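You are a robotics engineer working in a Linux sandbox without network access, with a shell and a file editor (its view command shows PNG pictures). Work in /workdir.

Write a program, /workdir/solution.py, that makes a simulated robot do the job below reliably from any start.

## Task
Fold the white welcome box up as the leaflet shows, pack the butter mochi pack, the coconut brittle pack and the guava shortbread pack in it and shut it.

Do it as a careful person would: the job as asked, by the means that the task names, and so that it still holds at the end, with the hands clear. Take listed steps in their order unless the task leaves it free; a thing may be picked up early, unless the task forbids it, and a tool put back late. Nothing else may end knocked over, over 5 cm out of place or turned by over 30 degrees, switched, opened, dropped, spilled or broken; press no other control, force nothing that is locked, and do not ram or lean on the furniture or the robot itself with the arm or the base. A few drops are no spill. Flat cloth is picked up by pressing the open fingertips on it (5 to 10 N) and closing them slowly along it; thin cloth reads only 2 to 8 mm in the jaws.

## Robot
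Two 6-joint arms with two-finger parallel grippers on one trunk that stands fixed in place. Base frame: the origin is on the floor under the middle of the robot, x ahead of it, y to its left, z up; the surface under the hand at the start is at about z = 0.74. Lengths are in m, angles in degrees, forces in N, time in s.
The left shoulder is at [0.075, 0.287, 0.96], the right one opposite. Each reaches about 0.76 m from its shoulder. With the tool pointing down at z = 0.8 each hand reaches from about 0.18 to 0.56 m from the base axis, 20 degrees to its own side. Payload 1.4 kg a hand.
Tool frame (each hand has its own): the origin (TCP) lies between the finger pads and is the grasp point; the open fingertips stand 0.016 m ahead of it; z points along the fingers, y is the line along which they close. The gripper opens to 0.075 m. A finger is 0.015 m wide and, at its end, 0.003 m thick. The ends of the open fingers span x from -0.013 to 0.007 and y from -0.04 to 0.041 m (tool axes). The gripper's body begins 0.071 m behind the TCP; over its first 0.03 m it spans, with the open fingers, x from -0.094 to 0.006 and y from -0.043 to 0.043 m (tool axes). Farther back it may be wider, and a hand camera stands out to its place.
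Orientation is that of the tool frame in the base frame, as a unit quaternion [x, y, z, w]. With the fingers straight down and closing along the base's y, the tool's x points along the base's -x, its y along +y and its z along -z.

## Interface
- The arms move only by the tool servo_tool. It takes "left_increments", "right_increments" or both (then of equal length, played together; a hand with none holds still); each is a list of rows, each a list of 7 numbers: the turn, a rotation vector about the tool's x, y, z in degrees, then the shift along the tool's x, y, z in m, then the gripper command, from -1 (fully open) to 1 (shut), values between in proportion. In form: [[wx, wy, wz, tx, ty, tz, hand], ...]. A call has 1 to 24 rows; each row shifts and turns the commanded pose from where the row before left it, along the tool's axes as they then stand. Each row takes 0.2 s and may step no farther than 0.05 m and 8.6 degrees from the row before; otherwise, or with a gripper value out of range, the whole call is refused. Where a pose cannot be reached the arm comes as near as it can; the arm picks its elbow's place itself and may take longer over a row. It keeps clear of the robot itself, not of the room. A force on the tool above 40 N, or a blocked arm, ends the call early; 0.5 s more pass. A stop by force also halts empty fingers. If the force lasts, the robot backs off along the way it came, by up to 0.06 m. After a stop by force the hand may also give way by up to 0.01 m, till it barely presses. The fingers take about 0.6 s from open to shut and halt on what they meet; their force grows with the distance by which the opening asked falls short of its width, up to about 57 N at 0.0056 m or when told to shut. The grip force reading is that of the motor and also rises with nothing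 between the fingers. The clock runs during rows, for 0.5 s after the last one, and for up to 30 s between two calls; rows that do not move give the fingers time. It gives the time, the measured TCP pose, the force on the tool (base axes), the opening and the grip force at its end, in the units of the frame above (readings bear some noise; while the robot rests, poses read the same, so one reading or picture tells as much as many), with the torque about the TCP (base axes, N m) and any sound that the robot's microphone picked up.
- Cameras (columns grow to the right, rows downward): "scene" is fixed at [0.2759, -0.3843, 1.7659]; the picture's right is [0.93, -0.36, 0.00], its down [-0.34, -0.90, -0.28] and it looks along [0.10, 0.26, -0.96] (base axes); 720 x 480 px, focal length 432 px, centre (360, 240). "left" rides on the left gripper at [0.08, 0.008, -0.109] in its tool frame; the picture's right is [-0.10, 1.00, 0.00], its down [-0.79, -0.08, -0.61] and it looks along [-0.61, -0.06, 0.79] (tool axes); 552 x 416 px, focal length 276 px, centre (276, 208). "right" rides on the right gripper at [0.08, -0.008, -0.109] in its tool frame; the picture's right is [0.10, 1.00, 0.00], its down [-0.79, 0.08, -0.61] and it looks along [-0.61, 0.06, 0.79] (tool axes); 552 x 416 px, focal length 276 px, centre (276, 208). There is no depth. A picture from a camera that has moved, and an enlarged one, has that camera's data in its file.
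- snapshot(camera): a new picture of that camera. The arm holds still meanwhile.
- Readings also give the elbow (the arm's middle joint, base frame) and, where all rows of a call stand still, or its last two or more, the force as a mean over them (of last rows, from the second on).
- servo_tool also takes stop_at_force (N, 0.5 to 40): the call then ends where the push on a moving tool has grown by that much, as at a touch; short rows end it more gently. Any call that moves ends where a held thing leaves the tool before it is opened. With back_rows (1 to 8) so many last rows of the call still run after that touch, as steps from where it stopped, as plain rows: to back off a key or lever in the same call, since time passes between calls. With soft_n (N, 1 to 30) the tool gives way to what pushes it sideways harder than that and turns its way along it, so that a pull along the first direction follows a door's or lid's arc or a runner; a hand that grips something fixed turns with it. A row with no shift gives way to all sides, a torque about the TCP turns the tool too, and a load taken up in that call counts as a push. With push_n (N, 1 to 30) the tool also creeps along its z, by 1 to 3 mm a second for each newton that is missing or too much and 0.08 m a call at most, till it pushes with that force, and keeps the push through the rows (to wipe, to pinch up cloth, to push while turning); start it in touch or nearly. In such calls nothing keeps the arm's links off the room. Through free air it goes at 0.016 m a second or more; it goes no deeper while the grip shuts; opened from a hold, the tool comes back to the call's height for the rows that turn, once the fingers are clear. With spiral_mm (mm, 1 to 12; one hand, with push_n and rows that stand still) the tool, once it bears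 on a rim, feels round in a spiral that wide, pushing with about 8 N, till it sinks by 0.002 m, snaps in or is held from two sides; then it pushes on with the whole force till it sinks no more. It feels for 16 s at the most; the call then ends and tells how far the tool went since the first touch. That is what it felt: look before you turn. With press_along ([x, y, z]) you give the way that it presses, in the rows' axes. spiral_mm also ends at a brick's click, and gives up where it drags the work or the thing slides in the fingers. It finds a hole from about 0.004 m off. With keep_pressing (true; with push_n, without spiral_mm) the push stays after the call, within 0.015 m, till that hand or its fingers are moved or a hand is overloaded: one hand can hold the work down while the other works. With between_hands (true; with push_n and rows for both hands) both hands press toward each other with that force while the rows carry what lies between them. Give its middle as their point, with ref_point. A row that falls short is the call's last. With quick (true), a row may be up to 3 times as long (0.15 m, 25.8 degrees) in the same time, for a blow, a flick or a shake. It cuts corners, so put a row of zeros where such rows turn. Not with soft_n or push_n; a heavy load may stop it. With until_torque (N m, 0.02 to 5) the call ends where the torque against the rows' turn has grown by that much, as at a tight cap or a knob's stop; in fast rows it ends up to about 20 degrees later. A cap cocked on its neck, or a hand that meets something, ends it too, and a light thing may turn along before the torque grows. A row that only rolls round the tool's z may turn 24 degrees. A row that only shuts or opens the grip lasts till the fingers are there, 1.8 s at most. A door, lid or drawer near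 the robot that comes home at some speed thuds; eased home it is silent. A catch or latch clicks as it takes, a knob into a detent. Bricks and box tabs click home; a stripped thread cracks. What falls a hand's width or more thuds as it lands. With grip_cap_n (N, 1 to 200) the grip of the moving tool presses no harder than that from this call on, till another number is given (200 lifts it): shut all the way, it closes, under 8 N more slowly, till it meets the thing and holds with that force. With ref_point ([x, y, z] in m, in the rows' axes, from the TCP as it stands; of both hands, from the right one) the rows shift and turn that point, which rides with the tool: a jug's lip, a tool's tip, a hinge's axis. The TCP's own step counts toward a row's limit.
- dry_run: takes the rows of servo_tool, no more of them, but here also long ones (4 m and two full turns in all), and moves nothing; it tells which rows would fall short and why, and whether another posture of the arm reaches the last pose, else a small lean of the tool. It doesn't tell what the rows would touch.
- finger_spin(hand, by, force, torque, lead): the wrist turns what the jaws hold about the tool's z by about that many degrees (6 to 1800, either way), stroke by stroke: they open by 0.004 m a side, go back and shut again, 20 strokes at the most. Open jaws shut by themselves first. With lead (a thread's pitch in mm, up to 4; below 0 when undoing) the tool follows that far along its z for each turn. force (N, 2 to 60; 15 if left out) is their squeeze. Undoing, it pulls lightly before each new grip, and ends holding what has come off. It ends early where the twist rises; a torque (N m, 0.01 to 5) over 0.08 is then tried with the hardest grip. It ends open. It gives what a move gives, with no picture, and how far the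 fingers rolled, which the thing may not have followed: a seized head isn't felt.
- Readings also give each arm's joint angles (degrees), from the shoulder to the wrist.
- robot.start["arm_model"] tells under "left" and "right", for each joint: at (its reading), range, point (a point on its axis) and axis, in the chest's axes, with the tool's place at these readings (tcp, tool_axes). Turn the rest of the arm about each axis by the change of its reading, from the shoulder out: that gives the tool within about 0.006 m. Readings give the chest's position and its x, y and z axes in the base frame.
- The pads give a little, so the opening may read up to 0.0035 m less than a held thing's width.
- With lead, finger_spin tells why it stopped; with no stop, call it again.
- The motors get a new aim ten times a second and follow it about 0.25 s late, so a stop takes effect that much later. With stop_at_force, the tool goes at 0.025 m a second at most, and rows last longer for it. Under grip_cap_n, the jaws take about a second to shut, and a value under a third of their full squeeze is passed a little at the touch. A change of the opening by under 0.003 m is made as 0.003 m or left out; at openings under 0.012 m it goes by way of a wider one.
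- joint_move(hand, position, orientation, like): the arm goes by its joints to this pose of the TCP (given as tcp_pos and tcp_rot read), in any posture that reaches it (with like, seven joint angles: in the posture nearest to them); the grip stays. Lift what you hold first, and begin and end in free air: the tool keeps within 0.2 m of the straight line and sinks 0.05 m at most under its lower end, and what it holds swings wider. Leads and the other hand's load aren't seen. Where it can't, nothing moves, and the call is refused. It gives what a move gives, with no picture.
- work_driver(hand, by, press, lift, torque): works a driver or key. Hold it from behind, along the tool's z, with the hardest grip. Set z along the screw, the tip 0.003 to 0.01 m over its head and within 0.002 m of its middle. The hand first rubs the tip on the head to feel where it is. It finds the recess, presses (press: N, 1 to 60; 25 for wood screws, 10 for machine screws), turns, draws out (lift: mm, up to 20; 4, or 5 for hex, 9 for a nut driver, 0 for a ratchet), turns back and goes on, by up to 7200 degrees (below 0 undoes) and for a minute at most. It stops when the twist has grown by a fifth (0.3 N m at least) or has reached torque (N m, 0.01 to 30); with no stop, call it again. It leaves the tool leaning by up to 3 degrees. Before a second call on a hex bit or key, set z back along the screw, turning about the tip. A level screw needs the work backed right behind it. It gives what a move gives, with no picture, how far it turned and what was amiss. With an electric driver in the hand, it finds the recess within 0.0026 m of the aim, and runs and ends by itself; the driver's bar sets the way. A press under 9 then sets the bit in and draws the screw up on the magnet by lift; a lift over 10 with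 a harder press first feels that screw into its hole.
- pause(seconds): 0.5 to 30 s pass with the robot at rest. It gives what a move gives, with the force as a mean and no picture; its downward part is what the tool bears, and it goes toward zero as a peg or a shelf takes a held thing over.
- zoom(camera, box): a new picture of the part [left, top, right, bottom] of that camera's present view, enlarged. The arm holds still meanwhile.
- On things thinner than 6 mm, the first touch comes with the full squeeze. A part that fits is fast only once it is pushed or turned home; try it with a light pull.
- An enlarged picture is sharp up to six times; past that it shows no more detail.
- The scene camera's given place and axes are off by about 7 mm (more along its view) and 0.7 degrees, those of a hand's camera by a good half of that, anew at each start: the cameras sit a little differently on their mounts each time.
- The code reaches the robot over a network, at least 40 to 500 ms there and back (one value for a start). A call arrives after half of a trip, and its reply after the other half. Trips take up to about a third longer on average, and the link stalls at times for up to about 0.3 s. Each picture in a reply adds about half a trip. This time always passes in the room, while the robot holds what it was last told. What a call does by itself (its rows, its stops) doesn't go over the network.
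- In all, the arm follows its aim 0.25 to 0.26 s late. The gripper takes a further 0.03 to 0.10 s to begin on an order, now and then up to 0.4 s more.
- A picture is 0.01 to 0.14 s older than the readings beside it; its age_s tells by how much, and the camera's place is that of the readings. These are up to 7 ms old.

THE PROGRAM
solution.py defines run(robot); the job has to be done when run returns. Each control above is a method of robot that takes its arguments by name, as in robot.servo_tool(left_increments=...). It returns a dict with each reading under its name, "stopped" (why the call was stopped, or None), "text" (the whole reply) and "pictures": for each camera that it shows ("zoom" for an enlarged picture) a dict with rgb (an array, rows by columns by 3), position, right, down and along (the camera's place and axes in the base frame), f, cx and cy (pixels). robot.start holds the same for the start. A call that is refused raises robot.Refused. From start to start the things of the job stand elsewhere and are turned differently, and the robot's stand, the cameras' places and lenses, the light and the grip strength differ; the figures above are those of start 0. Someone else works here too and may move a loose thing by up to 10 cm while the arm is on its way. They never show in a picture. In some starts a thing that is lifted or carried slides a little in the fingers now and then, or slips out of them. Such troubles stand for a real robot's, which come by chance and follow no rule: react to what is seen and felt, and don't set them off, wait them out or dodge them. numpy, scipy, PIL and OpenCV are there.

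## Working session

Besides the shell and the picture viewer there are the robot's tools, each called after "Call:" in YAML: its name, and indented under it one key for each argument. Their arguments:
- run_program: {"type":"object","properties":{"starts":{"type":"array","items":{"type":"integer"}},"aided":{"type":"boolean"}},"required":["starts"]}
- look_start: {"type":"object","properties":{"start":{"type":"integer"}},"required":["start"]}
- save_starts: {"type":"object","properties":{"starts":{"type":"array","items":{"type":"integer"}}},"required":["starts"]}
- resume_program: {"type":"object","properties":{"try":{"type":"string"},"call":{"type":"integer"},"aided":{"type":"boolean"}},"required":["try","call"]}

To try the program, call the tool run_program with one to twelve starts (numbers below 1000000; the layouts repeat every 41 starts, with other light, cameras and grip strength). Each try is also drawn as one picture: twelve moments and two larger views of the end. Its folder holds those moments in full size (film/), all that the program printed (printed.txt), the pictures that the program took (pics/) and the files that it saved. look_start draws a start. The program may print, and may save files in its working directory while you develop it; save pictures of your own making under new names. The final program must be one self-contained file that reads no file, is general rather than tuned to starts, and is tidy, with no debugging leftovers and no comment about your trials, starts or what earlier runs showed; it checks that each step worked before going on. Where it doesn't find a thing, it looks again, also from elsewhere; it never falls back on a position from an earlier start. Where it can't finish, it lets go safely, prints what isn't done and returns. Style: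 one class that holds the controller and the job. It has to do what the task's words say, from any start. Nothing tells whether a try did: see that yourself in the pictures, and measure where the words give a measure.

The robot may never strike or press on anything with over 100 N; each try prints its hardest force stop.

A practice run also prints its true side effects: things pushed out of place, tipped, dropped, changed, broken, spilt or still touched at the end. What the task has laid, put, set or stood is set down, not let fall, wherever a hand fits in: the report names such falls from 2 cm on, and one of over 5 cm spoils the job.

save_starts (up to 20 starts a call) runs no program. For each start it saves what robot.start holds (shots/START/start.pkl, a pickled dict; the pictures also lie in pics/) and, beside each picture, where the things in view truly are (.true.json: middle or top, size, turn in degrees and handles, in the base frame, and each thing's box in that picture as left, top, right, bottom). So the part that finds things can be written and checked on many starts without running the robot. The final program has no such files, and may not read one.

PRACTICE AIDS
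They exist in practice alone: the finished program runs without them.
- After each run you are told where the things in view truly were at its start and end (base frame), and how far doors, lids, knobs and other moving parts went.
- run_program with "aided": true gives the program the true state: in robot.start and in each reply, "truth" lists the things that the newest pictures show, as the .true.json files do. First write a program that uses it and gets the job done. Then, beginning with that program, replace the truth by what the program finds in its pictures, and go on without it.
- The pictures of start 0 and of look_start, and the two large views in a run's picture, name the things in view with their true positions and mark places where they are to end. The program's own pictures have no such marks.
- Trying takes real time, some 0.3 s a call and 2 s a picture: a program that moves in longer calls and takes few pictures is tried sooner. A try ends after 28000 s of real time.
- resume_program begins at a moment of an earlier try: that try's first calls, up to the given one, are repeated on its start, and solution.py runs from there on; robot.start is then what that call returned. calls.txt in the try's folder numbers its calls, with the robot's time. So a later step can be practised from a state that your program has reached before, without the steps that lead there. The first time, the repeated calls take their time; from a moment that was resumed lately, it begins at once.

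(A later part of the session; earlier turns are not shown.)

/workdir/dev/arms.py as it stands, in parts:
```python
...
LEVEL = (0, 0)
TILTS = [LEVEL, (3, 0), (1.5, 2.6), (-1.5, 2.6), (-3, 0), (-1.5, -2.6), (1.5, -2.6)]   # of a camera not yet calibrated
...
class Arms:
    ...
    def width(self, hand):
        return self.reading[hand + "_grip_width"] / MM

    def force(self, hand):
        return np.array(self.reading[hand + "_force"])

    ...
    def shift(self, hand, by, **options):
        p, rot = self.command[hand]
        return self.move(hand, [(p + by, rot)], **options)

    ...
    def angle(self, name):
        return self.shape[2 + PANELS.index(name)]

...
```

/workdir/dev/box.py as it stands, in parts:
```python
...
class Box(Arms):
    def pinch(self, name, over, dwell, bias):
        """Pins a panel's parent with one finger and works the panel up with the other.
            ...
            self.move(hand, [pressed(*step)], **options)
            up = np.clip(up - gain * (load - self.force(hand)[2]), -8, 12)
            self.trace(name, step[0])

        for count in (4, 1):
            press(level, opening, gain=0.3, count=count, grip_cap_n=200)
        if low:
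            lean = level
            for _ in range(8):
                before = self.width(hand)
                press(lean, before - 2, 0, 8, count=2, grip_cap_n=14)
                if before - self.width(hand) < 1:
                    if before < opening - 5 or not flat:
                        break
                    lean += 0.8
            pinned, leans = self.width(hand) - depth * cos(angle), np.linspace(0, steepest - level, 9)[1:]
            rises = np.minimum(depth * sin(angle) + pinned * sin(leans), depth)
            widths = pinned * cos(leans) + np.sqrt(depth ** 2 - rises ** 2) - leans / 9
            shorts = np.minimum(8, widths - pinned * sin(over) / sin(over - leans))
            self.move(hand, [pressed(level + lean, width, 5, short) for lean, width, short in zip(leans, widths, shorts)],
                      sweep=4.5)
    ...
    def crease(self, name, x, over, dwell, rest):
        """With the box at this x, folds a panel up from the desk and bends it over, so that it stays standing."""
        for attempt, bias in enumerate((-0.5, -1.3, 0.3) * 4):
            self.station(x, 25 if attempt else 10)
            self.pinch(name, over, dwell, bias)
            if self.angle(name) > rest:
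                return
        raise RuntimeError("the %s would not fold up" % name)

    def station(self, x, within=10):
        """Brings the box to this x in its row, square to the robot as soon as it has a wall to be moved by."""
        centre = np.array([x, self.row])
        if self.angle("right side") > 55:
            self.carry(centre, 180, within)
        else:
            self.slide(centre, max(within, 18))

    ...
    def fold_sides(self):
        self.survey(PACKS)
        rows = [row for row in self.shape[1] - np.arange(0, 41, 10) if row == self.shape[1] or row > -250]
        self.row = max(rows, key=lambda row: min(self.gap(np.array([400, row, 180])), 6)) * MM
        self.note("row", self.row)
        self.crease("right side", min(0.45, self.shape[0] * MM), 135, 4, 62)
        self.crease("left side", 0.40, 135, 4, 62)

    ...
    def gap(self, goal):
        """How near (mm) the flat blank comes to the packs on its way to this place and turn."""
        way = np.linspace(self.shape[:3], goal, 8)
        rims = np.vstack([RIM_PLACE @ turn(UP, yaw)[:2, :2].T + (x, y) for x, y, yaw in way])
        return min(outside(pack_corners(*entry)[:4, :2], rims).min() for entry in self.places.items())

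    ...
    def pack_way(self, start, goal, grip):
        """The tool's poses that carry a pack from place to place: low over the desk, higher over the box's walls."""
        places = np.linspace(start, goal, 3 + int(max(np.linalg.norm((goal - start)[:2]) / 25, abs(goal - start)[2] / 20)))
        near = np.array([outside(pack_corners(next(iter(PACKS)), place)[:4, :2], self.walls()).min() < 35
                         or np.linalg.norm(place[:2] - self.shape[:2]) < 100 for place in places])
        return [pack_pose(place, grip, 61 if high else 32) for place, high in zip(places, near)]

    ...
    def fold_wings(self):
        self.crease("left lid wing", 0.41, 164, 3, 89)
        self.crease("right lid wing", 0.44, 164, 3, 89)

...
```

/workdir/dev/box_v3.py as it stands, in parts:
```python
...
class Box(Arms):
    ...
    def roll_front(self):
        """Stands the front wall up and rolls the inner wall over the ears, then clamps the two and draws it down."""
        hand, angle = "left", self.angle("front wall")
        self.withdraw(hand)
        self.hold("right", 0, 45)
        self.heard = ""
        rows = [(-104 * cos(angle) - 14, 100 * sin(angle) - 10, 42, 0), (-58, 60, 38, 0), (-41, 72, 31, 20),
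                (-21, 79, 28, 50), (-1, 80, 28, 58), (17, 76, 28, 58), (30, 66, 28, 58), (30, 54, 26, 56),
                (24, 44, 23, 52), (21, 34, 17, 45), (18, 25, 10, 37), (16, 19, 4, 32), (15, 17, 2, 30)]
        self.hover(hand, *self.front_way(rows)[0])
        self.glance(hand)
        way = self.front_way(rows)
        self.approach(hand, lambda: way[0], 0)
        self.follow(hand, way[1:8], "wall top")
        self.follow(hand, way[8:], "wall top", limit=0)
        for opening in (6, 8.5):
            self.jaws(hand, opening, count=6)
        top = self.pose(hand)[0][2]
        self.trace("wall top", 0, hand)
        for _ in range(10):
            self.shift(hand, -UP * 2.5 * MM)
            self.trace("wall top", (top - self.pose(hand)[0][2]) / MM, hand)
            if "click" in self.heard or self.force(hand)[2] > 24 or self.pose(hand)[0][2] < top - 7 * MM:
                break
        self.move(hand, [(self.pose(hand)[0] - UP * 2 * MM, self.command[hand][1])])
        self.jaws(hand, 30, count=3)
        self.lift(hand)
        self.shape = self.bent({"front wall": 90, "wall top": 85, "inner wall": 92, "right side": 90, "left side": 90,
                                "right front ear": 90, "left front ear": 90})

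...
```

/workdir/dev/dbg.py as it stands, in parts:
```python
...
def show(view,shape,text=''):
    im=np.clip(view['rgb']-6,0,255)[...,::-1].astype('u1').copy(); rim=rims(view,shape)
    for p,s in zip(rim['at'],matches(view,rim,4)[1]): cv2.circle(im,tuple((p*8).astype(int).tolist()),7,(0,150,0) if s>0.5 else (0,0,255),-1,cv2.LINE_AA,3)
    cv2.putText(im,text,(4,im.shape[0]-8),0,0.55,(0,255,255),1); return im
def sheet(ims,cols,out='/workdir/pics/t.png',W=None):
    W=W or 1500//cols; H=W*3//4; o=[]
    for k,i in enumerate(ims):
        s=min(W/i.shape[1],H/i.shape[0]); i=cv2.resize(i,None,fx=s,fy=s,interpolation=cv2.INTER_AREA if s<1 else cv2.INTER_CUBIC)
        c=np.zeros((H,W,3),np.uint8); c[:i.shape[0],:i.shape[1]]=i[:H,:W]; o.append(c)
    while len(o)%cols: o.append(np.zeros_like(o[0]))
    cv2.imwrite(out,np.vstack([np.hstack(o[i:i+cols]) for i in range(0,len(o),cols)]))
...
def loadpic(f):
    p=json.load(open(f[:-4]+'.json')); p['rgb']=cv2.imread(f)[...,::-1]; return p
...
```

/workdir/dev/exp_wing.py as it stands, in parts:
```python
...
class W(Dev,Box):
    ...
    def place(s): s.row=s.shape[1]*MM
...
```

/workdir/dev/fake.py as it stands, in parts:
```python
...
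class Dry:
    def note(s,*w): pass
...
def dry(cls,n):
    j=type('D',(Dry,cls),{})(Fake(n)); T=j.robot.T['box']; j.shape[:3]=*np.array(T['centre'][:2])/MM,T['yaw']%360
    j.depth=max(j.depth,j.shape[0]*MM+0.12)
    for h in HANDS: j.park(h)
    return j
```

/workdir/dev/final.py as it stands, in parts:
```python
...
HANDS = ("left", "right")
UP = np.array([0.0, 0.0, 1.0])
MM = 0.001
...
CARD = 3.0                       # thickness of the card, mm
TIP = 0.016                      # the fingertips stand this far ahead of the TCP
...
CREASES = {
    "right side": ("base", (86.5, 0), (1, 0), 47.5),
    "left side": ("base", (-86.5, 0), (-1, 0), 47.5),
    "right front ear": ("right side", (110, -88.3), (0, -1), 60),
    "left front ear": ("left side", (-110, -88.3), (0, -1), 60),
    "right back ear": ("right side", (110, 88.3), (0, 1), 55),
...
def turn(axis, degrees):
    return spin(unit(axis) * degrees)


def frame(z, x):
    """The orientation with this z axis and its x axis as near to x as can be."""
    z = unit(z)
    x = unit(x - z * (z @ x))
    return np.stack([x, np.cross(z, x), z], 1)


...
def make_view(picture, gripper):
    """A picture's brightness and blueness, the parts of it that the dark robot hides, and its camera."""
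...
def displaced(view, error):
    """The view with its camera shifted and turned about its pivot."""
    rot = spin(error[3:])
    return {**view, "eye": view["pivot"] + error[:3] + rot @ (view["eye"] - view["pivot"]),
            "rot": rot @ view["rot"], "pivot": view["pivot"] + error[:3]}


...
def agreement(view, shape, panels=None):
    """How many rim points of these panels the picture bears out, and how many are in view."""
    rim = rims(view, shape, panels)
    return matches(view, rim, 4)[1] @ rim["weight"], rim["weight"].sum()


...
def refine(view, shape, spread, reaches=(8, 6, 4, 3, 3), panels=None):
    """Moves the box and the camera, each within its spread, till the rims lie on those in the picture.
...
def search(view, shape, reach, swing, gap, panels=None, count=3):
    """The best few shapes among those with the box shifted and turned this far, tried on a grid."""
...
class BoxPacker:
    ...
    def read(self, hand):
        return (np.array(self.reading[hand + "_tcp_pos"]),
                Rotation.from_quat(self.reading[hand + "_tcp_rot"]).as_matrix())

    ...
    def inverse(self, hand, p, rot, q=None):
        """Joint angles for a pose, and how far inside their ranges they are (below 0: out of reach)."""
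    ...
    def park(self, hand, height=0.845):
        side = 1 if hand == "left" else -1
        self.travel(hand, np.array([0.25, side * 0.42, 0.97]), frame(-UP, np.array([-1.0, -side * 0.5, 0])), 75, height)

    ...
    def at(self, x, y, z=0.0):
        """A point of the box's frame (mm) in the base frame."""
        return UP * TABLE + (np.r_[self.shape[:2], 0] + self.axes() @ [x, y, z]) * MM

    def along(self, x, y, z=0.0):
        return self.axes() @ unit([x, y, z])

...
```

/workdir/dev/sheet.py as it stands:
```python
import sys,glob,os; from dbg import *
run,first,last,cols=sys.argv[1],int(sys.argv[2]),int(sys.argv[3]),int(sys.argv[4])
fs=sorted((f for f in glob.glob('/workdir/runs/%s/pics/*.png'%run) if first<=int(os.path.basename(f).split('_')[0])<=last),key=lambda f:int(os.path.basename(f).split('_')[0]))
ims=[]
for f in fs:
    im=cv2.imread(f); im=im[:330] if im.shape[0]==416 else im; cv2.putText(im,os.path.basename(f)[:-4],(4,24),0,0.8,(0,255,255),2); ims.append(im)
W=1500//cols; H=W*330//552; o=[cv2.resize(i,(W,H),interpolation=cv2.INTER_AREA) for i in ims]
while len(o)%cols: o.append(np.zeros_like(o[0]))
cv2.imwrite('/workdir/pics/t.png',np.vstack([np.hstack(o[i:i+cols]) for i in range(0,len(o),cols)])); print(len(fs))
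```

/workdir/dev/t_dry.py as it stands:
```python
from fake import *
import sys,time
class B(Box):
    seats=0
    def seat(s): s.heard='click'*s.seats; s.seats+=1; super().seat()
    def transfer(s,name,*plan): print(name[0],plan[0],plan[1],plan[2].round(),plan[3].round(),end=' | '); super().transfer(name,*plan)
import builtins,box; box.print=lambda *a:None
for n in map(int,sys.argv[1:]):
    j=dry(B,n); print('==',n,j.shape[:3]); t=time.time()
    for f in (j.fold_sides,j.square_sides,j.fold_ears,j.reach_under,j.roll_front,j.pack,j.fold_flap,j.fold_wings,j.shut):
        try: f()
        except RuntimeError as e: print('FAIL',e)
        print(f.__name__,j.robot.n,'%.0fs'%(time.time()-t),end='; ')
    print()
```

View /workdir/pics/t.png

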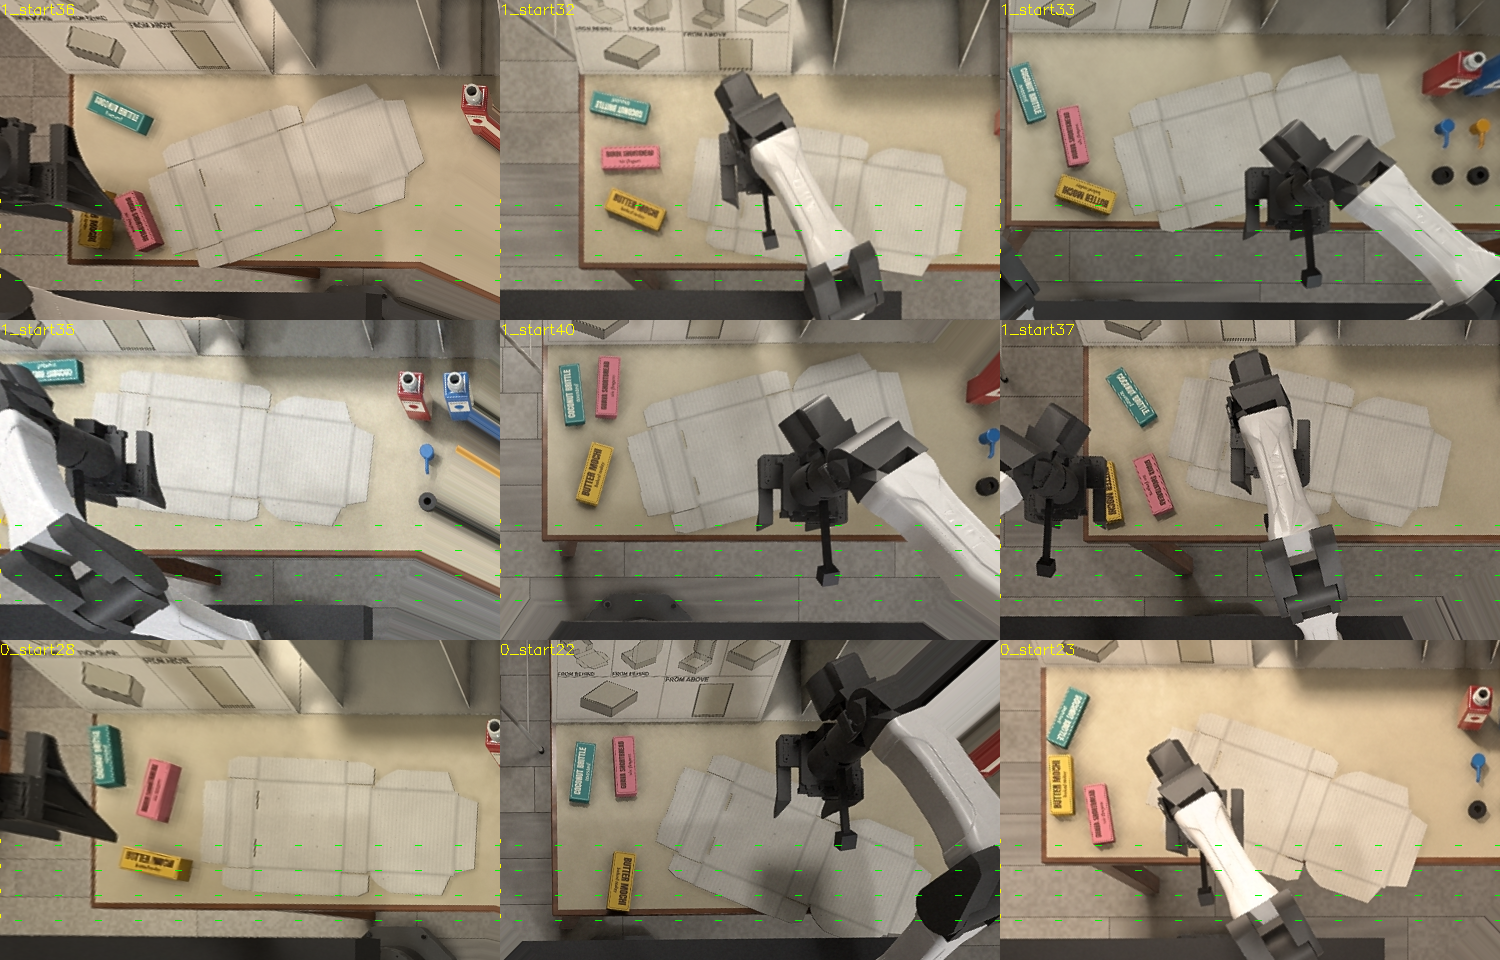

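```bash
cd /workdir/dev; cat > t_flat2.py <<'EOF'
import sys; sys.argv=['',*sys.argv[1:]]
from t_flat import *
import re
for run in sorted({r['run'] for r in rows}):
    t=open('/workdir/runs/%s/log.txt'%run).read(); m=re.search(r'\[(0\.\d+), (-?0\.\d+)\] (-?[\d.]+)',t)
    o=run[:3]+'/'+run[9:]+' x%s '%m[1][2:]
    for n in ('rs','rlw'):
        R=[r for r in rows if r['run']==run and r['name']==n]
        if R: o+=' | %s (%d,%d) up %.0f F0 %s'%(n,*R[0]['p'],np.mean([r['up'] for r in R]),','.join(str(r['F0']) for r in R[:4]))+' flat:'+','.join('w%d>%d/%d'%(r['w'],r['a'],r['F']) for r in R if r['flat'])[:45]
    print(o)
EOF
python t_flat2.py 107 110
```

```text
107/43 x478  | rs (360,-89) up 2 F0 23,25,24,24 flat:w60>37/20 | rlw (342,-273) up 8 F0 10,7,11,11 flat:w48>6/33,w47>43/30
107/44 x464  | rs (374,-211) up 3 F0 18,23,26,24 flat:w58>16/16 | rlw (352,-345) up 10 F0 11,8,12,9 flat:w50>38/22
107/46 x519  | rs (365,-180) up 1 F0 24,18,24,24 flat:w59>16/20 | rlw (356,-304) up 4 F0 13,8,14,15 flat:w51>6/30,w50>47/24
107/47 x404  | rs (322,-114) up 1 F0 23,26,27 flat:w58>15/19 | rlw (344,-305) up 4 F0 13,10,15,15 flat:w48>9/32
107/48 x433  | rs (353,-215) up 1 F0 18,24,22,23 flat:w57>14/14
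107/50 x467  | rs (368,-203) up 2 F0 25,22,23,25 flat:w56>12/16 | rlw (347,-353) up 4 F0 16,13,17,18 flat:w44>38/24
107/52 x452  | rs (366,-160) up 4 F0 21,24,23,27 flat:w55>8/14 | rlw (367,-312) up 5 F0 23,26,22,27 flat:w46>3/14,w40>3/14,w48>15/15
107/53 x468  | rs (358,-238) up 3 F0 15,19,23,22 flat:w53>14/20 | rlw (338,-330) up 6 F0 9,8,10,8 flat:w48>39/30
107/54 x414  | rs (337,-251) up 0 F0 20,20,23,18 flat:w59>17/18 | rlw (352,-313) up 8 F0 9,8,10,11 flat:w51>39/24
107/56 x379  | rs (292,-155) up 3 F0 18,23,23,19 flat:w54>4/22,w50>13/17 | rlw (353,-304) up 2 F0 18,18,19,20 flat:w48>3/19,w41>36/18
107/57 x419  | rs (337,-183) up 1 F0 23,22,25,24 flat:w60>7/15,w54>10/15 | rlw (357,-317) up 0 F0 14,18,20,19 flat:w49>2/15,w45>10/15
107/58 x413  | rs (327,-204) up -1 F0 16,20,18,18 flat:w56>16/20 | rlw (347,-305) up 0 F0 13,8,12,9 flat:w46>4/24,w42>39/20
110/20 x484  | rs (362,-151) up 1 F0 20,23,23,20 flat:w55>12/17 | rlw (357,-299) up 3 F0 23,23,22,20 flat:w51>18/14
110/21 x527  | rs (378,-156) up 2 F0 21,24,23,23 flat:w58>16/18 | rlw (353,-301) up 7 F0 10,12,13,8 flat:w51>14/30
110/22 x369  | rs (289,-146) up 5 F0 24,27,28,24 flat:w62>11/13 | rlw (371,-297) up 11 F0 12,14,15,17 flat:w47>0/20,w49>6/20,w51>41/18
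110/23 x451  | rs (369,-149) up 1 F0 24,26,23,24 flat:w59>4/27,w65>4/27,w65>4/28,w65>4/29,w61>37/23 | rlw (340,-311) up 5 F0 4,10,11,9 flat:w46>39/32
110/24 x502  | rs (368,-204) up 1 F0 22,18,21,18 flat:w60>2/21,w60>17/17 | rlw (361,-315) up 3 F0 21,22,23,24 flat:w55>17/15
110/25 x407  | rs (322,-140) up 4 F0 24,27,25,23 flat:w59>1/18,w64>1/18,w64>1/19,w62>2/17,w60>15/16 | rlw (363,-302) up 2 F0 23,19,20,22 flat:w46>1/15,w44>3/14,w51>15/13
110/26 x384  | rs (298,-201) up 0 F0 23,20,21,23 flat:w56>15/19 | rlw (347,-307) up 2 F0 16,21,22,20 flat:w45>36/20
110/27 x449  | rs (373,-247) up 1 F0 24,23,29,23 flat:w60>5/10,w57>6/11,w61>11/12 | rlw (374,-389) up 10 F0 12,16,14,15 flat:w50>18/22
110/28 x386  | rs (300,-230) up 3 F0 24,13,14,25 flat:w55>3/14,w52>4/15,w58>16/14 | rlw (366,-337) up 7 F0 9,9,7,11 flat:w50>0/25,w0>0/16,w0>0/24,w50>0/28,w49>0/26,w4
110/29 x514  | rs (361,-134) up 1 F0 20,22,24,21 flat:w59>35/19 | rlw (351,-304) up 0 F0 16,20,20,20 flat:w51>38/19
110/30 x392  | rs (306,-210) up 2 F0 21,22,21,21 flat:w54>9/30 | rlw (338,-314) up 2 F0 15,19,19 flat:w44>40/30
110/48 x433  | rs (353,-215) up 2 F0 17,25,24,22 flat:w57>15/16 | rlw (363,-297) up 2 F0 17,22,24,22 flat:w50>15/14
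```

```bash
cd /workdir/dev; python sheet.py 111_start35 1000 1090 3; ls ../runs/111_start35/pics/10[0-9]?_*.png | xargs -n1 basename | tr '\n' ' '; grep -A3 "== fold_wings" ../runs/110_start30/log.txt | cut -c1-600
```

```text
12
1000_right.png 1002_right.png 1023_right.png 1025_right.png 1027_right.png 1052_right.png 1054_right.png 1056_left.png 1065_right.png 1084_right.png 1086_right.png 1088_right.png == fold_wings [1121] t1748 [0.431, -0.096] 177.0  fw=89 iw=86 lbe=91 lfe=90 llw=89 ls=90 lf=63 rbe=92 rfe=90 rlw=97 rs=90 wt=93
 Ll68(3,13,3) iw=86-10;   grip (25, 0); <-1,-3,0> Lr86(3,15,3) iw=86-10;6,-0,63 d5 F-4; 6,8,63 d7 F-4; 6,8,63 d2 F-1; 6,6,63 d2 F-1<2,2,1>; 6,5,63 d1 F-2; 6,4,63 d2 F-0; 6,17,63 d5 F3; 6,12,63 d2 F1;  Lr84(2,16,2) iw=86-10 rlw=90+8; Pg(447,-132,2)e(14,15,3) Pb(438,-37,1)e(1,16,3) Pc(442,-83,0)e(6,14,2) Lr83(3,15,2) iw=86-8 rlw=90+8; Lr83(3,15,2) iw=86-10 rlw=90+8; M bw=33-1 l=3+1;33,3,63 d4 F-1; 33,3,63 d1 F-3; 33,4,63 d1 F-2; 33,5,63 d2 F0; 33,7,63 d1 F-2; 33,8,63 d2 F-0; 33,9,63 d2 F-1; 33,13,63 d1 F2; 33,28,63 d1 F2; 91,39,63 d2 F3; 91,49,63 d2 F5; 91,57,63 d1 F3; 91,65,63 d1 F3<0,-2,0>;  L
90,69,63 d3 F2; 90,69,63 d1 F1; 90,69,63 d1 F-1; 90,69,63 d1 F-2;  [1184] t1847 [0.433, -0.097] 178.0  bw=90 fw=89 iw=86 lbe=91 lfe=90 llw=89 ls=90 l=69 lf=63 rbe=92 rfe=90 rlw=90 rs=90 wt=93
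90,70,65 d2 F0; 90,73,80 d2 F-0; 88,75,97 d1 F1; 86,78,108 d1 F2; 86,80,107 d2 F4; 86,84,100 d3 F3; 87,87,90 d9 F0; 88,93,87 d4 F0;  [1196] t1867 [0.433, -0.097] 177.0  bw=88 fw=89 iw=86 lbe=90 lfe=90 llw=89 ls=90 l=93 lf=87 rbe=90 rfe=90 rlw=90 rs=90 wt=93
```

View /workdir/pics/t.png

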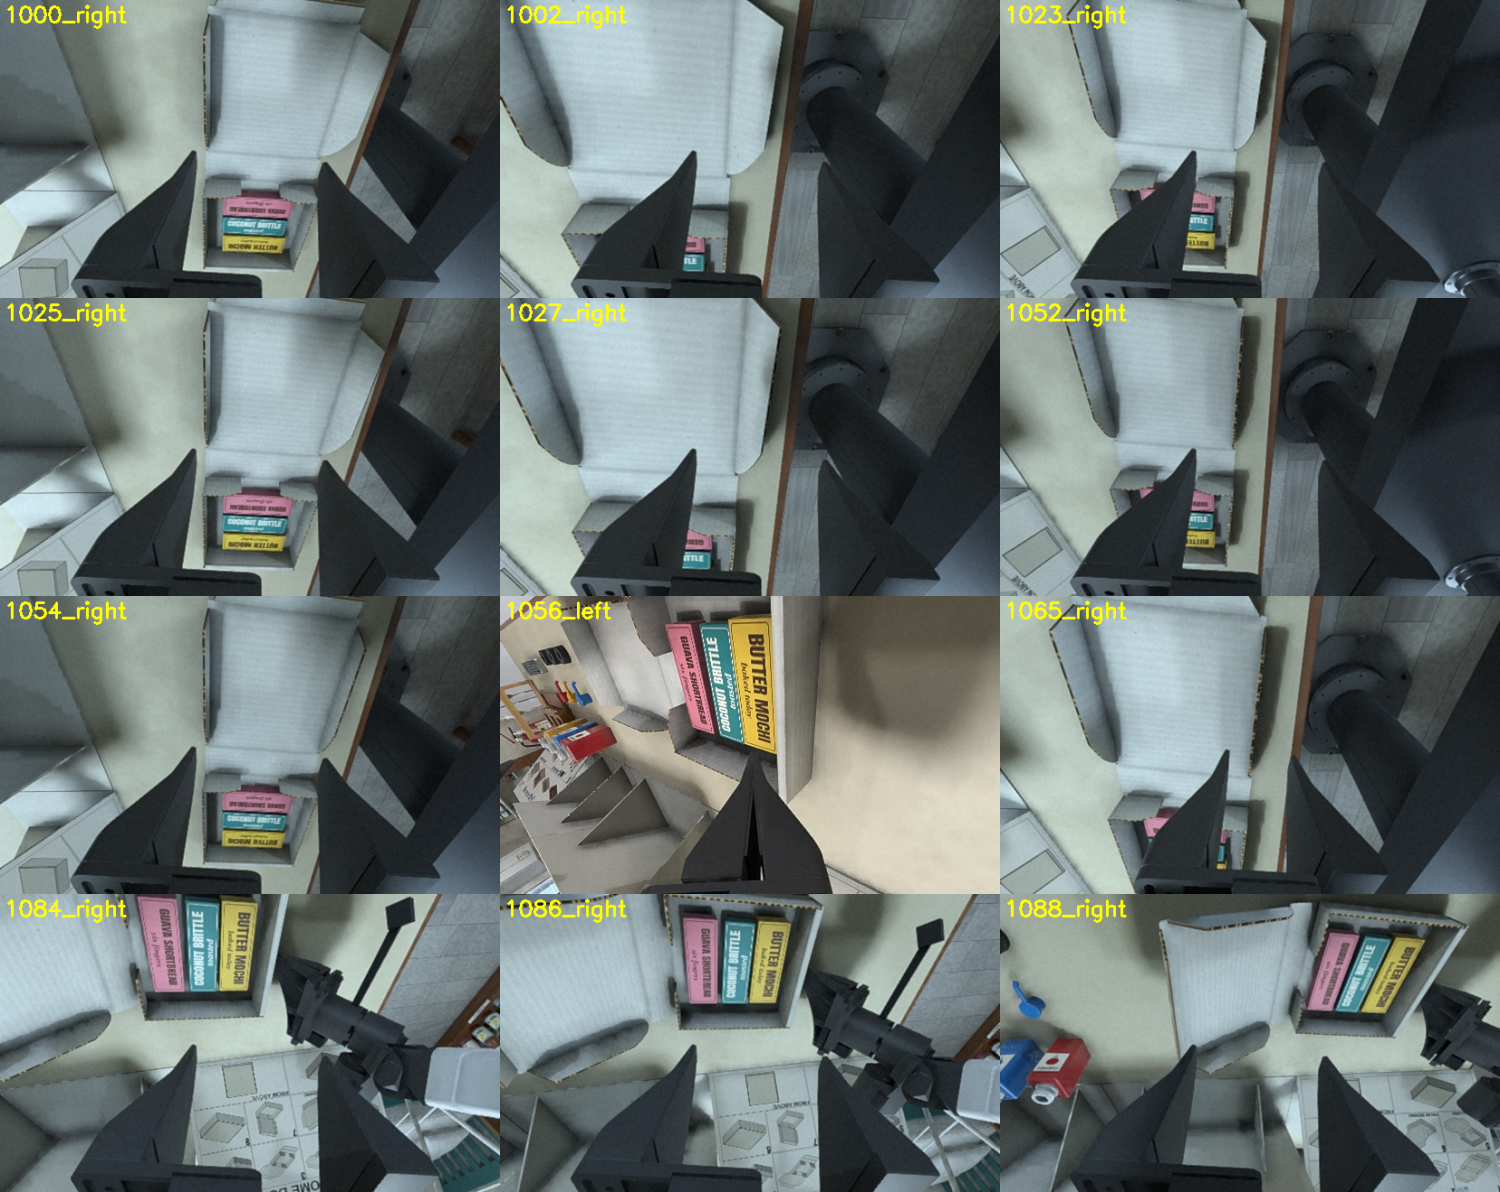

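```bash
cd /workdir/dev; cat > t_wing35.py <<'EOF'
from dbg import *
from arms import TILTS,LEVEL
def fit(f,xy,ang,free):
    v=make_view(loadpic('/workdir/runs/111_start35/pics/%s.png'%f),True); v['pivot']=v['eye']+v['rot'][:,2]*130; v['spread']=[1,1,8,3,3,1]
    base={'right side':90,'left side':90,'right front ear':90,'left front ear':90,'right back ear':90,'left back ear':90,'front wall':90,'wall top':92,'inner wall':87,'right lid wing':88,'left lid wing':94,'lid flap':63,**ang}
    s0=np.r_[xy,[base.get(n,0) for n in CREASES]].astype(float); sp=np.r_[10,10,4,[free.get(n,1.5) for n in CREASES]]; best=(-9,)
    for tilt in TILTS:
        t=displaced(v,np.r_[0,0,0,tilt,0])
        for s in search(t,s0,48,9,6):
            s,seen,_=refine(t,s,sp); s,seen,_=refine(seen,s,sp); g,n=agreement(seen,s)
            if g-0.4*n>best[0]: best=g-0.4*n,s,seen,g/n
    _,s,seen,sh=best; print(f,'%.2f'%sh,s[:3],{n:round(s[3+k]) for k,n in enumerate(CREASES) if n in free}); return show(seen,s,f)[:330]
W={'right lid wing':8,'left lid wing':8,'lid flap':5}
ims=[fit(f,(435,-15,177),{},W) for f in('1052_right','1054_right','1065_right')]
ims+=[fit('1088_right',(435,-15,177),{'back wall':33,'lid':4},{**W,'back wall':8,'lid':8})]
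ims+=[fit(f,(435,y,177),{'back wall':45,'lid':16,'right lid wing':80},{**W,'back wall':8,'lid':8}) for f,y in(('1113_right',0),('1148_right',20))]
sheet(ims,3)
EOF
python t_wing35.py
```

```text
1052_right 0.87 [411.2 -17.8 177. ] {'right lid wing': 90, 'left lid wing': 89, 'lid flap': 63}
1054_right 0.88 [419.6 -22.7 175.6] {'right lid wing': 91, 'left lid wing': 90, 'lid flap': 64}
1065_right 0.91 [413.4 -18.7 177.1] {'right lid wing': 89, 'left lid wing': 89, 'lid flap': 63}
1088_right 0.87 [427.4 -14.1 176.4] {'back wall': 32, 'lid': 5, 'right lid wing': 89, 'left lid wing': 86, 'lid flap': 61}
1113_right 0.88 [425.   -0.7 176.7] {'back wall': 41, 'lid': 22, 'right lid wing': 82, 'left lid wing': 88, 'lid flap': 64}
1148_right 0.88 [421.8  24.6 176.4] {'back wall': 41, 'lid': 24, 'right lid wing': 77, 'left lid wing': 91, 'lid flap': 64}
```

View /workdir/pics/t.png

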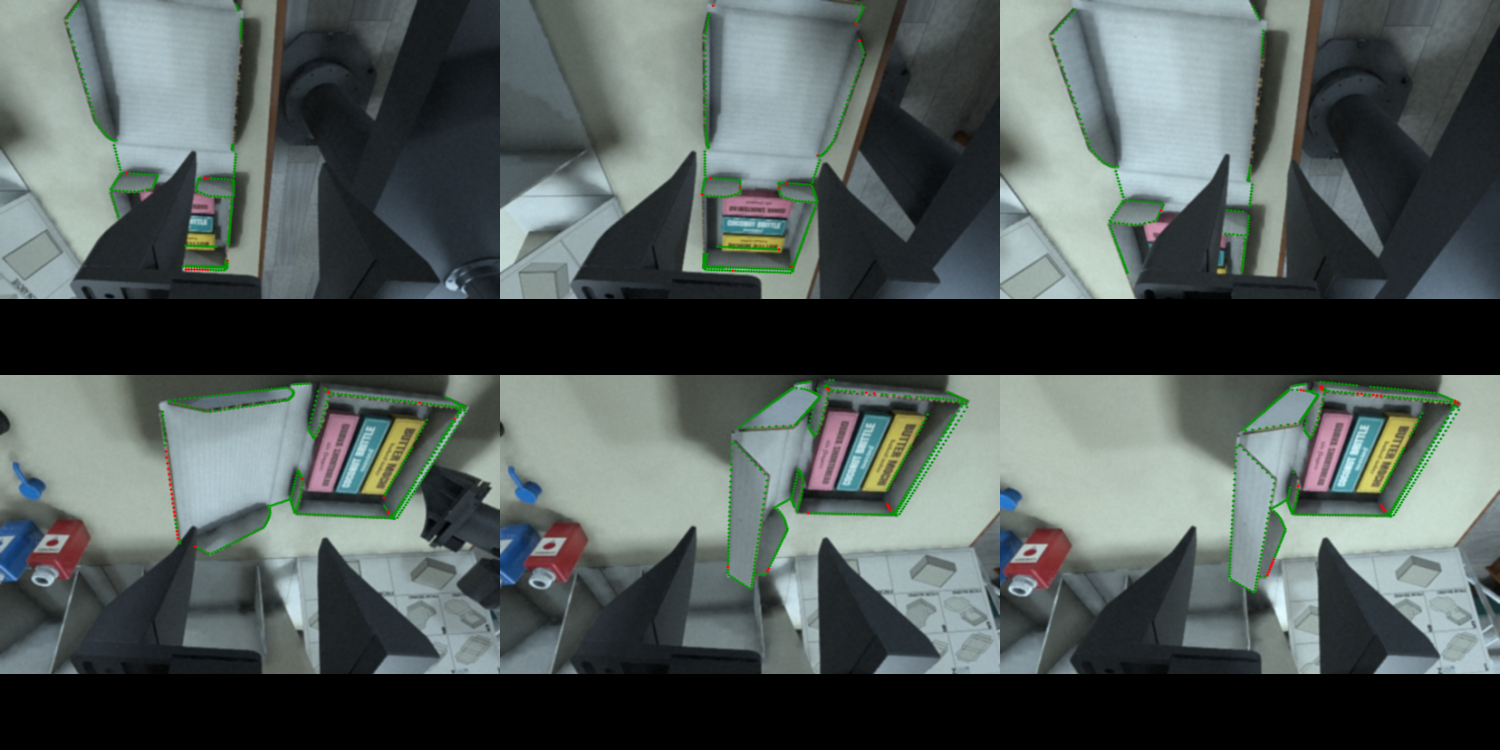

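```bash
cd /workdir/dev; cp arms.py arms_v8.py; cp box.py box_v8.py; grep -h -B0 -o ".\{60\}>>[0-9]* stopped[^>]\{0,40\}held thing" ../runs/1{03,04,05,06,07,10}_start*/log.txt | grep -c "held [0-9]"; grep -h -o "held [0-9.]* [0-9.]*;.\{0,100\}" ../runs/1{03,04,05,06,07,10}_start*/log.txt | grep -c . ;  grep -h -o "held [0-9.]* [0-9.]*;.\{0,100\}" ../runs/1{03,04,05,06,07,10}_start*/log.txt | grep ">>\|<-\?[0-9][0-9]\|,-\?[0-9][0-9],[-0-9]*>" | cut -c1-130; sed -n '/def touch/,/def lift/p' arms.py; sed -n '/def transfer/,/def find/p' box.py; grep -n "depth" arms.py box.py | grep "self.depth"
```

```text
3
175
held 43.4 3.4;  >>626 stopped in row 11 (right hand): the held thing left the tool
held 42.6 6.1;  >>654 stopped in row 5 (left hand): the held thing left the tool
held 39.5 4.5;  >>675 stopped in row 7 (left hand): the held thing left the tool
    def touch(self, hand, depth=28, step=1.2):
        """Lowers the hand till it bears on something."""
        for _ in range(int(depth / step)):
            self.shift(hand, -UP * step * MM)
            if self.force(hand)[2] > 8:
                return
        raise RuntimeError("the %s hand found nothing under it" % hand)

    def lift(self, hand, by=60):
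    def transfer(self, name, hand, grip, start, end, opening):
        """Takes a pack with a light grip and sets it down at the end of its route."""
        width = PACKS[name][0][0]
        self.travel(hand, *pack_pose(start, grip, 34 + 8 * self.floor(name)), opening)
        self.follow(hand, [pack_pose(start, grip, self.floor(name) + up) for up in (28, 22, 10, 0)])
        self.move(hand, [(*self.command[hand], 0)], count=8, grip_cap_n=5)
        self.note("held %.1f" % self.width(hand), self.reading[hand + "_grip_force"])
        if abs(self.width(hand) - width) < 6 and self.move(hand, self.pack_way(start, end, grip), step=0.015, sweep=5):
            ends = [end]
            if np.linalg.norm(end[:2] - self.shape[:2]) < 90:
                self.glance(hand)
                ends = [np.r_[place[:2], end[2] + (place[2] - end[2] + 90) % 180 - 90] for place in self.slot(name)]
            way = [(ends[0], up) for up in (61, 45, 28)] * (len(ends) - 1) + [(ends[0], 12), (ends[-1], 6)]
            self.follow(hand, [pack_pose(place, grip, up) for place, up in way], tries=2)
            self.follow(hand, [pack_pose(ends[-1], grip, 2 * (len(ends) - 1) - 0.5)], tries=2)
            self.note("w %.1f F %.0f" % (self.width(hand), self.force(hand)[2]))
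            self.places[name] = ends[-1]
        self.jaws(hand, min(75, max(self.width(hand), width) + 7), count=4)
        self.lift(hand, 70)

    def find(self, hand, name, rot):
arms.py:37:        self.depth = 0.605
arms.py:104:                return q, min(spare, np.degrees(q[2]) - STRETCHED, (self.depth - points[4, 0]) / MM / 2)
arms.py:366:            self.depth = max(0.605, place[0] * MM + 0.12)
```

```bash
cd /workdir/dev; python - <<'EOF'
def sub(f,a,b):
    s=open(f).read(); assert s.count(a)==1,(a,s.count(a)); open(f,'w').write(s.replace(a,b))
sub('arms.py','''        """Lowers the hand till it bears on something."""
        for _ in range(int(depth / step)):
            self.shift(hand, -UP * step * MM)
            if self.force(hand)[2] > 8:
                return
''','''        """Lowers the hand till it bears on something, harder than the joints' friction reads on the way down."""
        borne = np.clip(self.force(hand)[2] + 6, 8, 18)
        felt = [self.force(hand)[2]]  # dev
        for _ in range(int(depth / step)):
            self.shift(hand, -UP * step * MM)
            felt.append(self.force(hand)[2])  # dev
            if self.force(hand)[2] > borne:
                self.note("T" + ",".join("%.0f" % f for f in felt))
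                return
        self.note("T" + ",".join("%.0f" % f for f in felt))
''')
sub('arms.py','''        self.depth = 0.605
''','''        self.depth = 0.605
        self.inboard = 0.42
''')
sub('arms.py','''            self.depth = max(0.605, place[0] * MM + 0.12)
''','''            self.depth = max(0.605, place[0] * MM + 0.12)
            self.inboard = np.clip(place[0] * MM + 0.03, 0.42, 0.495)
''')
sub('box.py','''            for _ in range(8):
                before = self.width(hand)''','''            for _ in range(10):
                before = self.width(hand)''')
sub('box.py','''                    if before < opening - 5 or not flat:''','''                    if before < depth + inset + 1.5 or not flat:''')
sub('box.py','''        """With the box at this x, folds a panel up from the desk and bends it over, so that it stays standing."""
        for attempt, bias in enumerate((-0.5, -1.3, 0.3) * 4):
            self.station(x, 25 if attempt else 10)
            self.pinch(name, over, dwell, bias)
            if self.angle(name) > rest:
                return
''','''        """With the box at this x, folds a panel up from the desk and bends it over, so that it stays standing."""
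        for bias in (-0.8, -1.8, 0.2, -2.8) * 5:
            self.station(x, 12 if self.angle(name) < 9 else 25)
            self.pinch(name, over, dwell, bias)
            if self.angle(name) > rest:
                return
            rest -= self.angle(name) > rest - 5
''')
sub('box.py','''        self.crease("right side", min(0.45, self.shape[0] * MM), 135, 4, 62)''','''        self.crease("right side", self.inboard, 135, 4, 62)''')
sub('box.py','''        self.crease("left lid wing", 0.41, 164, 3, 89)
        self.crease("right lid wing", 0.44, 164, 3, 89)''','''        self.crease("left lid wing", 0.41, 164, 3, 92)
        self.crease("right lid wing", max(0.445, self.inboard - 0.01), 164, 3, 92)''')
sub('box.py','61 if high else 32','75 if high else 32')
sub('box.py','for up in (61, 45, 28)]','for up in (66, 45, 28)]')
EOF
grep -n "def gap" -A6 box.py; grep -n "def fold_sides" -A8 box.py; cat fake.py | head -50
```

```text
451:    def gap(self, goal):
452-        """How near (mm) the flat blank comes to the packs on its way to this place and turn."""
453-        way = np.linspace(self.shape[:3], goal, 8)
454-        rims = np.vstack([RIM_PLACE @ turn(UP, yaw)[:2, :2].T + (x, y) for x, y, yaw in way])
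455-        return min(outside(pack_corners(*entry)[:4, :2], rims).min() for entry in self.places.items())
456-
457-    def footprint(self, name):
298:    def fold_sides(self):
299-        self.survey(PACKS)
300-        rows = [row for row in self.shape[1] - np.arange(0, 41, 10) if row == self.shape[1] or row > -250]
301-        self.row = max(rows, key=lambda row: min(self.gap(np.array([400, row, 180])), 6)) * MM
302-        self.note("row", self.row)
303-        self.crease("right side", self.inboard, 135, 4, 62)
304-        self.crease("left side", 0.40, 135, 4, 62)
305-
306-    def square_sides(self):
"""Kinematic stand-in: checks rows and joint limits only."""
from box import *
from dbg import shot
import traceback
class Fake:
    class Refused(Exception): pass
    def __init__(s,n):
        s.start,s.T=shot(n); s.kin=Arms(s); s.r={k:v for k,v in s.start.items() if k!='pictures'}; s.r.update(stopped=None,text='')
        s.kin.reading=s.r; s.kin.depth=9; s.kin.flaws={h:np.zeros(18) for h in HANDS}; s.cmd={h:s.kin.read(h) for h in HANDS}; s.n=0; s.rows=0; s.floor=0.7425; s.least=42; s.path=[]
    def servo_tool(s,**kw):
        s.n+=1; s.r=dict(s.r,text='')
        for h in HANDS:
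            rows=kw.get(h+'_increments')
            if not rows: continue
            assert len(rows)<=24; p,rot=s.cmd[h]; q=np.radians(np.array(s.r[h+'_joint angles'])[JOINTS]); s.rows+=len(rows)
            for i,row in enumerate(rows):
                assert np.linalg.norm(row[:3])<=8.6 and np.linalg.norm(row[3:6])<=0.05 and abs(row[6])<=1,row
                p=p+rot@row[3:6]; rot=rot@spin(row[:3]); q,m=s.kin.inverse(h,p,rot,q); s.path.append((h,p,rot,q))
                if m<1.0:
                    print('!!',h,'call',s.n,'row',i,'of',len(rows),'margin %.1f'%m,np.degrees(q).round(),p.round(3),[f.name for f in traceback.extract_stack()[-7:-2]][::-1])
                    if m<-46: raise RuntimeError('far out of reach')
                    if m<-29: s.r['text']=h+' hand out of reach'; p,rot=s.kin.forward(h,q)[:2]; break
            s.cmd[h]=p,rot; ja=np.zeros(7); ja[JOINTS]=np.degrees(q); tip=(p+rot[:,2]*TIP)[2]
            s.r.update({h+'_tcp_pos':p,h+'_tcp_rot':Rotation.from_matrix(rot).as_quat(),h+'_joint angles':ja,h+'_force':[0,0,min(26,max(0,(s.floor-tip)*4000))],h+'_grip_width':max((1-row[6])*0.0375,min(s.least*MM,s.r[h+'_grip_width']))})
        return s.r
    def pause(s,seconds): return s.r
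class Dry:
    def note(s,*w): pass
    def state(s,*w): pass
    def error(s,hand,q,flaws=None): return np.zeros(3),np.eye(3)
    def view(s,hand): pass
    at_ear=False
    def fold_ear(s,*a): s.at_ear=True; super().fold_ear(*a); s.at_ear=False
    def spot_packs(s,view):
        for k in PACKS:
            t=s.robot.T[k]; s.places.setdefault(k,np.r_[np.array(t["centre"][:2])/MM,t["yaw"]+90])
        return set(PACKS)
    def fit(s,view,loose): return s.shape,{1:1},1
    def measure(s,hand,spots,ranges,*a):
        import arms; arms.agreement=lambda *a:(0,0); arms.breadth=lambda *a:0; old=s.shape.copy(); super().measure(hand,spots,{k:(0,1) for k in ranges},*a); s.shape=old
        for n in ranges:
            a=s.angle(n); s.shape=s.bent({n:(92 if s.at_ear else -30) if "ear" in n else 35 if n=="front wall" else (25 if a<5 else 55 if not s.again else 90) if n=="back wall" else (8 if a<5 else 44 if not s.again else [70,90][s.again-1]) if n=="lid" else 80 if 40<a<50 else 20 if a<9 else 45 if a<30 else 92})
        if "lid" in ranges and old[2+PANELS.index("lid")]>50: s.again+=1
    again=0
    def touch(s,hand,**k): return s.pose(hand)[0][2]-4*MM
def dry(cls,n):
    j=type('D',(Dry,cls),{})(Fake(n)); T=j.robot.T['box']; j.shape[:3]=*np.array(T['centre'][:2])/MM,T['yaw']%360
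    j.depth=max(j.depth,j.shape[0]*MM+0.12)
    for h in HANDS: j.park(h)
    return j
```

```bash
cd /workdir/dev; python - <<'EOF'
def sub(f,a,b):
    s=open(f).read(); assert s.count(a)==1,(a,s.count(a)); open(f,'w').write(s.replace(a,b))
sub('box.py','''min(self.gap(np.array([400, row, 180])), 6)) * MM''','''min(6, *(self.gap([x, row, 180]) for x in (400, self.inboard / MM)))) * MM''')
sub('fake.py',"    for h in HANDS: j.park(h)\n    return j","    j.inboard=np.clip(j.shape[0]*MM+0.03,0.42,0.495)\n    for h in HANDS: j.park(h)\n    return j")
sub('fake.py','45 if a<30 else 92})','45 if a<30 else 95})')
EOF
ls ../shots | tr '\n' ' '; nproc; for n in 7 2 12 17; do (timeout 550 python t_dry.py $n > /tmp/dry$n.txt 2>&1 &) ; done; sleep 100; cat /tmp/dry{7,2,12,17}.txt | cut -c1-420
```

```text
0 1 10 11 12 13 14 15 16 17 18 19 2 3 4 5 6 7 8 9 2
== 7 [ 433. -182.  203.]
fold_sides 209 9s; square_sides 281 13s; fold_ears 361 19s; reach_under 382 20s; roll_front 509 24s; b left [0, 0, 0] [389. 157. 175.] [380. -32. 180.] | b right [0, 0, 0] [380. -32. 180.] [ 425. -147.  180.] | c left [12, 0, 0] [534. 199. 175.] [430. -32. 180.] | c right [0, 0, 0] [430. -32. 180.] [ 425. -198.  180.] | g left [24, 0, 0] [563.  99. 195.] [430. -32. 180.] | g right [0, 0, 0] [430. -32. 180.] [ 425. -2
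== 2 [ 478. -100.  169.]
fold_sides 125 7s; square_sides 196 10s; fold_ears 276 14s; reach_under 297 15s; roll_front 424 18s; b left [10, 0, 0] [445. 218. 179.] [425. -65. 180.] | c left [34, 0, 0] [611. 229. 161.] [430.  50. 180.] | c right [10, 0, 0] [430.  50. 180.] [ 425. -116.  180.] | g left [12, 0, 0] [529. 146. 183.] [430.  50. 180.] | g right [10, 0, 0] [430.  50. 180.] [ 425. -158.  180.] | pack 524 42s; fold_flap 590 46s; fold_win
== 12 [ 466. -237.  180.]
!! right call 40 row 8 of 9 margin -82.0 [-1. 86. 23. 88. 86. 92.] [ 0.5 -0.3  0.7] ['pinch', 'crease', 'fold_sides', '<module>']
FAIL far out of reach
fold_sides 40 2s; FAIL the right side would not stand square
square_sides 136 5s; fold_ears 210 10s; reach_under 243 12s; roll_front 370 19s; b right [0, 0, 0] [315.  -6. 237.] [ 425. -212.  180.] | c left [12, 0, 0] [523.  90. 172.] [380. -97. 180.] | c right [0, 0, 0] [380. -97. 180.] [ 425. -263.  180.] | g right [20, 0, 0] [493.   6. 184.] [ 425. -306.  180.] | pack 457 31s; fold_flap 523 35s; fold_wings 692 44s; shut 840 53s; 
== 17 [ 413. -199.  184.]
fold_sides 209 9s; square_sides 281 13s; fold_ears 361 18s; reach_under 382 19s; roll_front 509 23s; b left [0, 0, 0] [333. 186. 180.] [380. -49. 180.] | b right [0, 0, 0] [380. -49. 180.] [ 425. -164.  180.] | c right [0, 0, 0] [354.  84. 169.] [ 425. -215.  180.] | g left [0, 0, 0] [502. 138. 238.] [380. -49. 180.] | g right [0, 0, 0] [380. -49. 180.] [ 425. -258.  180.] | pack 612 40s; fold_flap 678 43s; fold_wing
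```

```bash
cd /workdir/dev; cat > t_near.py <<'EOF'
from fake import *
np.set_printoptions(precision=0,suppress=True,linewidth=200)
j=dry(Box,12); print(np.degrees(j.arms['right']['range']).T)
for name,rows in(('right side',(-240,-150,-70)),('right lid wing',(-130,-80,-20))):
  _,point,outward,depth=CREASES[name]
  for row in rows:
    for x in (430,450,470,490,510):
        j.shape[:3]=x,row,180; o=[]
        for lean in (16,20,24,28,32):
            best=-99
            for pitch in (0,8,-8):
              for side in (1,-1):
                inward=-j.along(*outward); axis=np.cross(UP,inward)
                rot=turn(axis,lean)@turn(inward,pitch)@frame(-UP,side*axis)
                mid=j.at(*point,CARD)+(inward*14-turn(axis,lean)@inward*depth/2)*MM
                best=max(best,j.inverse('right',mid-rot@[0,0,TIP],rot)[1])
            o.append(best)
        print(name,row,x,np.array(o),end=' | ')
    print()
EOF
python t_near.py
```

```text
[[-148.  -88.    2.  -88.    2. -118.]
 [ 173.  118.  175.   88.  178.  118.]]
right side -240 430 [41. 36. 31. 26. 21.] | right side -240 450 [39. 33. 29. 23. 17.] | right side -240 470 [36. 30. 26. 20. 13.] | right side -240 490 [33. 28. 22. 16.  9.] | right side -240 510 [30. 25. 18. 11.  4.] | 
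right side -150 430 [41. 35. 30. 24. 18.] | right side -150 450 [38. 32. 26. 20. 18.] | right side -150 470 [35. 29. 22. 18. 14.] | right side -150 490 [31. 25. 18. 16. 10.] | right side -150 510 [28. 21. 18. 12.  4.] | 
right side -70 430 [38. 32. 26. 20. 13.] | right side -70 450 [34. 28. 22. 15.  8.] | right side -70 470 [31. 24. 17. 10.  9.] | right side -70 490 [27. 20. 12.  9.  7.] | right side -70 510 [22. 14.  8.  9.  1.] | 
right lid wing -130 430 [40. 35. 30. 25. 20.] | right lid wing -130 450 [38. 32. 28. 22. 16.] | right lid wing -130 470 [35. 30. 24. 18. 12.] | right lid wing -130 490 [32. 27. 21. 14.  7.] | right lid wing -130 510 [30. 23. 16.  9.  2.] | 
right lid wing -80 430 [40. 35. 29. 24. 18.] | right lid wing -80 450 [38. 32. 26. 20. 15.] | right lid wing -80 470 [35. 29. 23. 17. 10.] | right lid wing -80 490 [32. 25. 19. 12.  6.] | right lid wing -80 510 [28. 22. 15.  8.  0.] | 
right lid wing -20 430 [40. 35. 30. 25. 20.] | right lid wing -20 450 [38. 32. 28. 22. 16.] | right lid wing -20 470 [35. 30. 24. 18. 12.] | right lid wing -20 490 [32. 27. 21. 14.  7.] | right lid wing -20 510 [30. 23. 16.  9.  2.] | 
```

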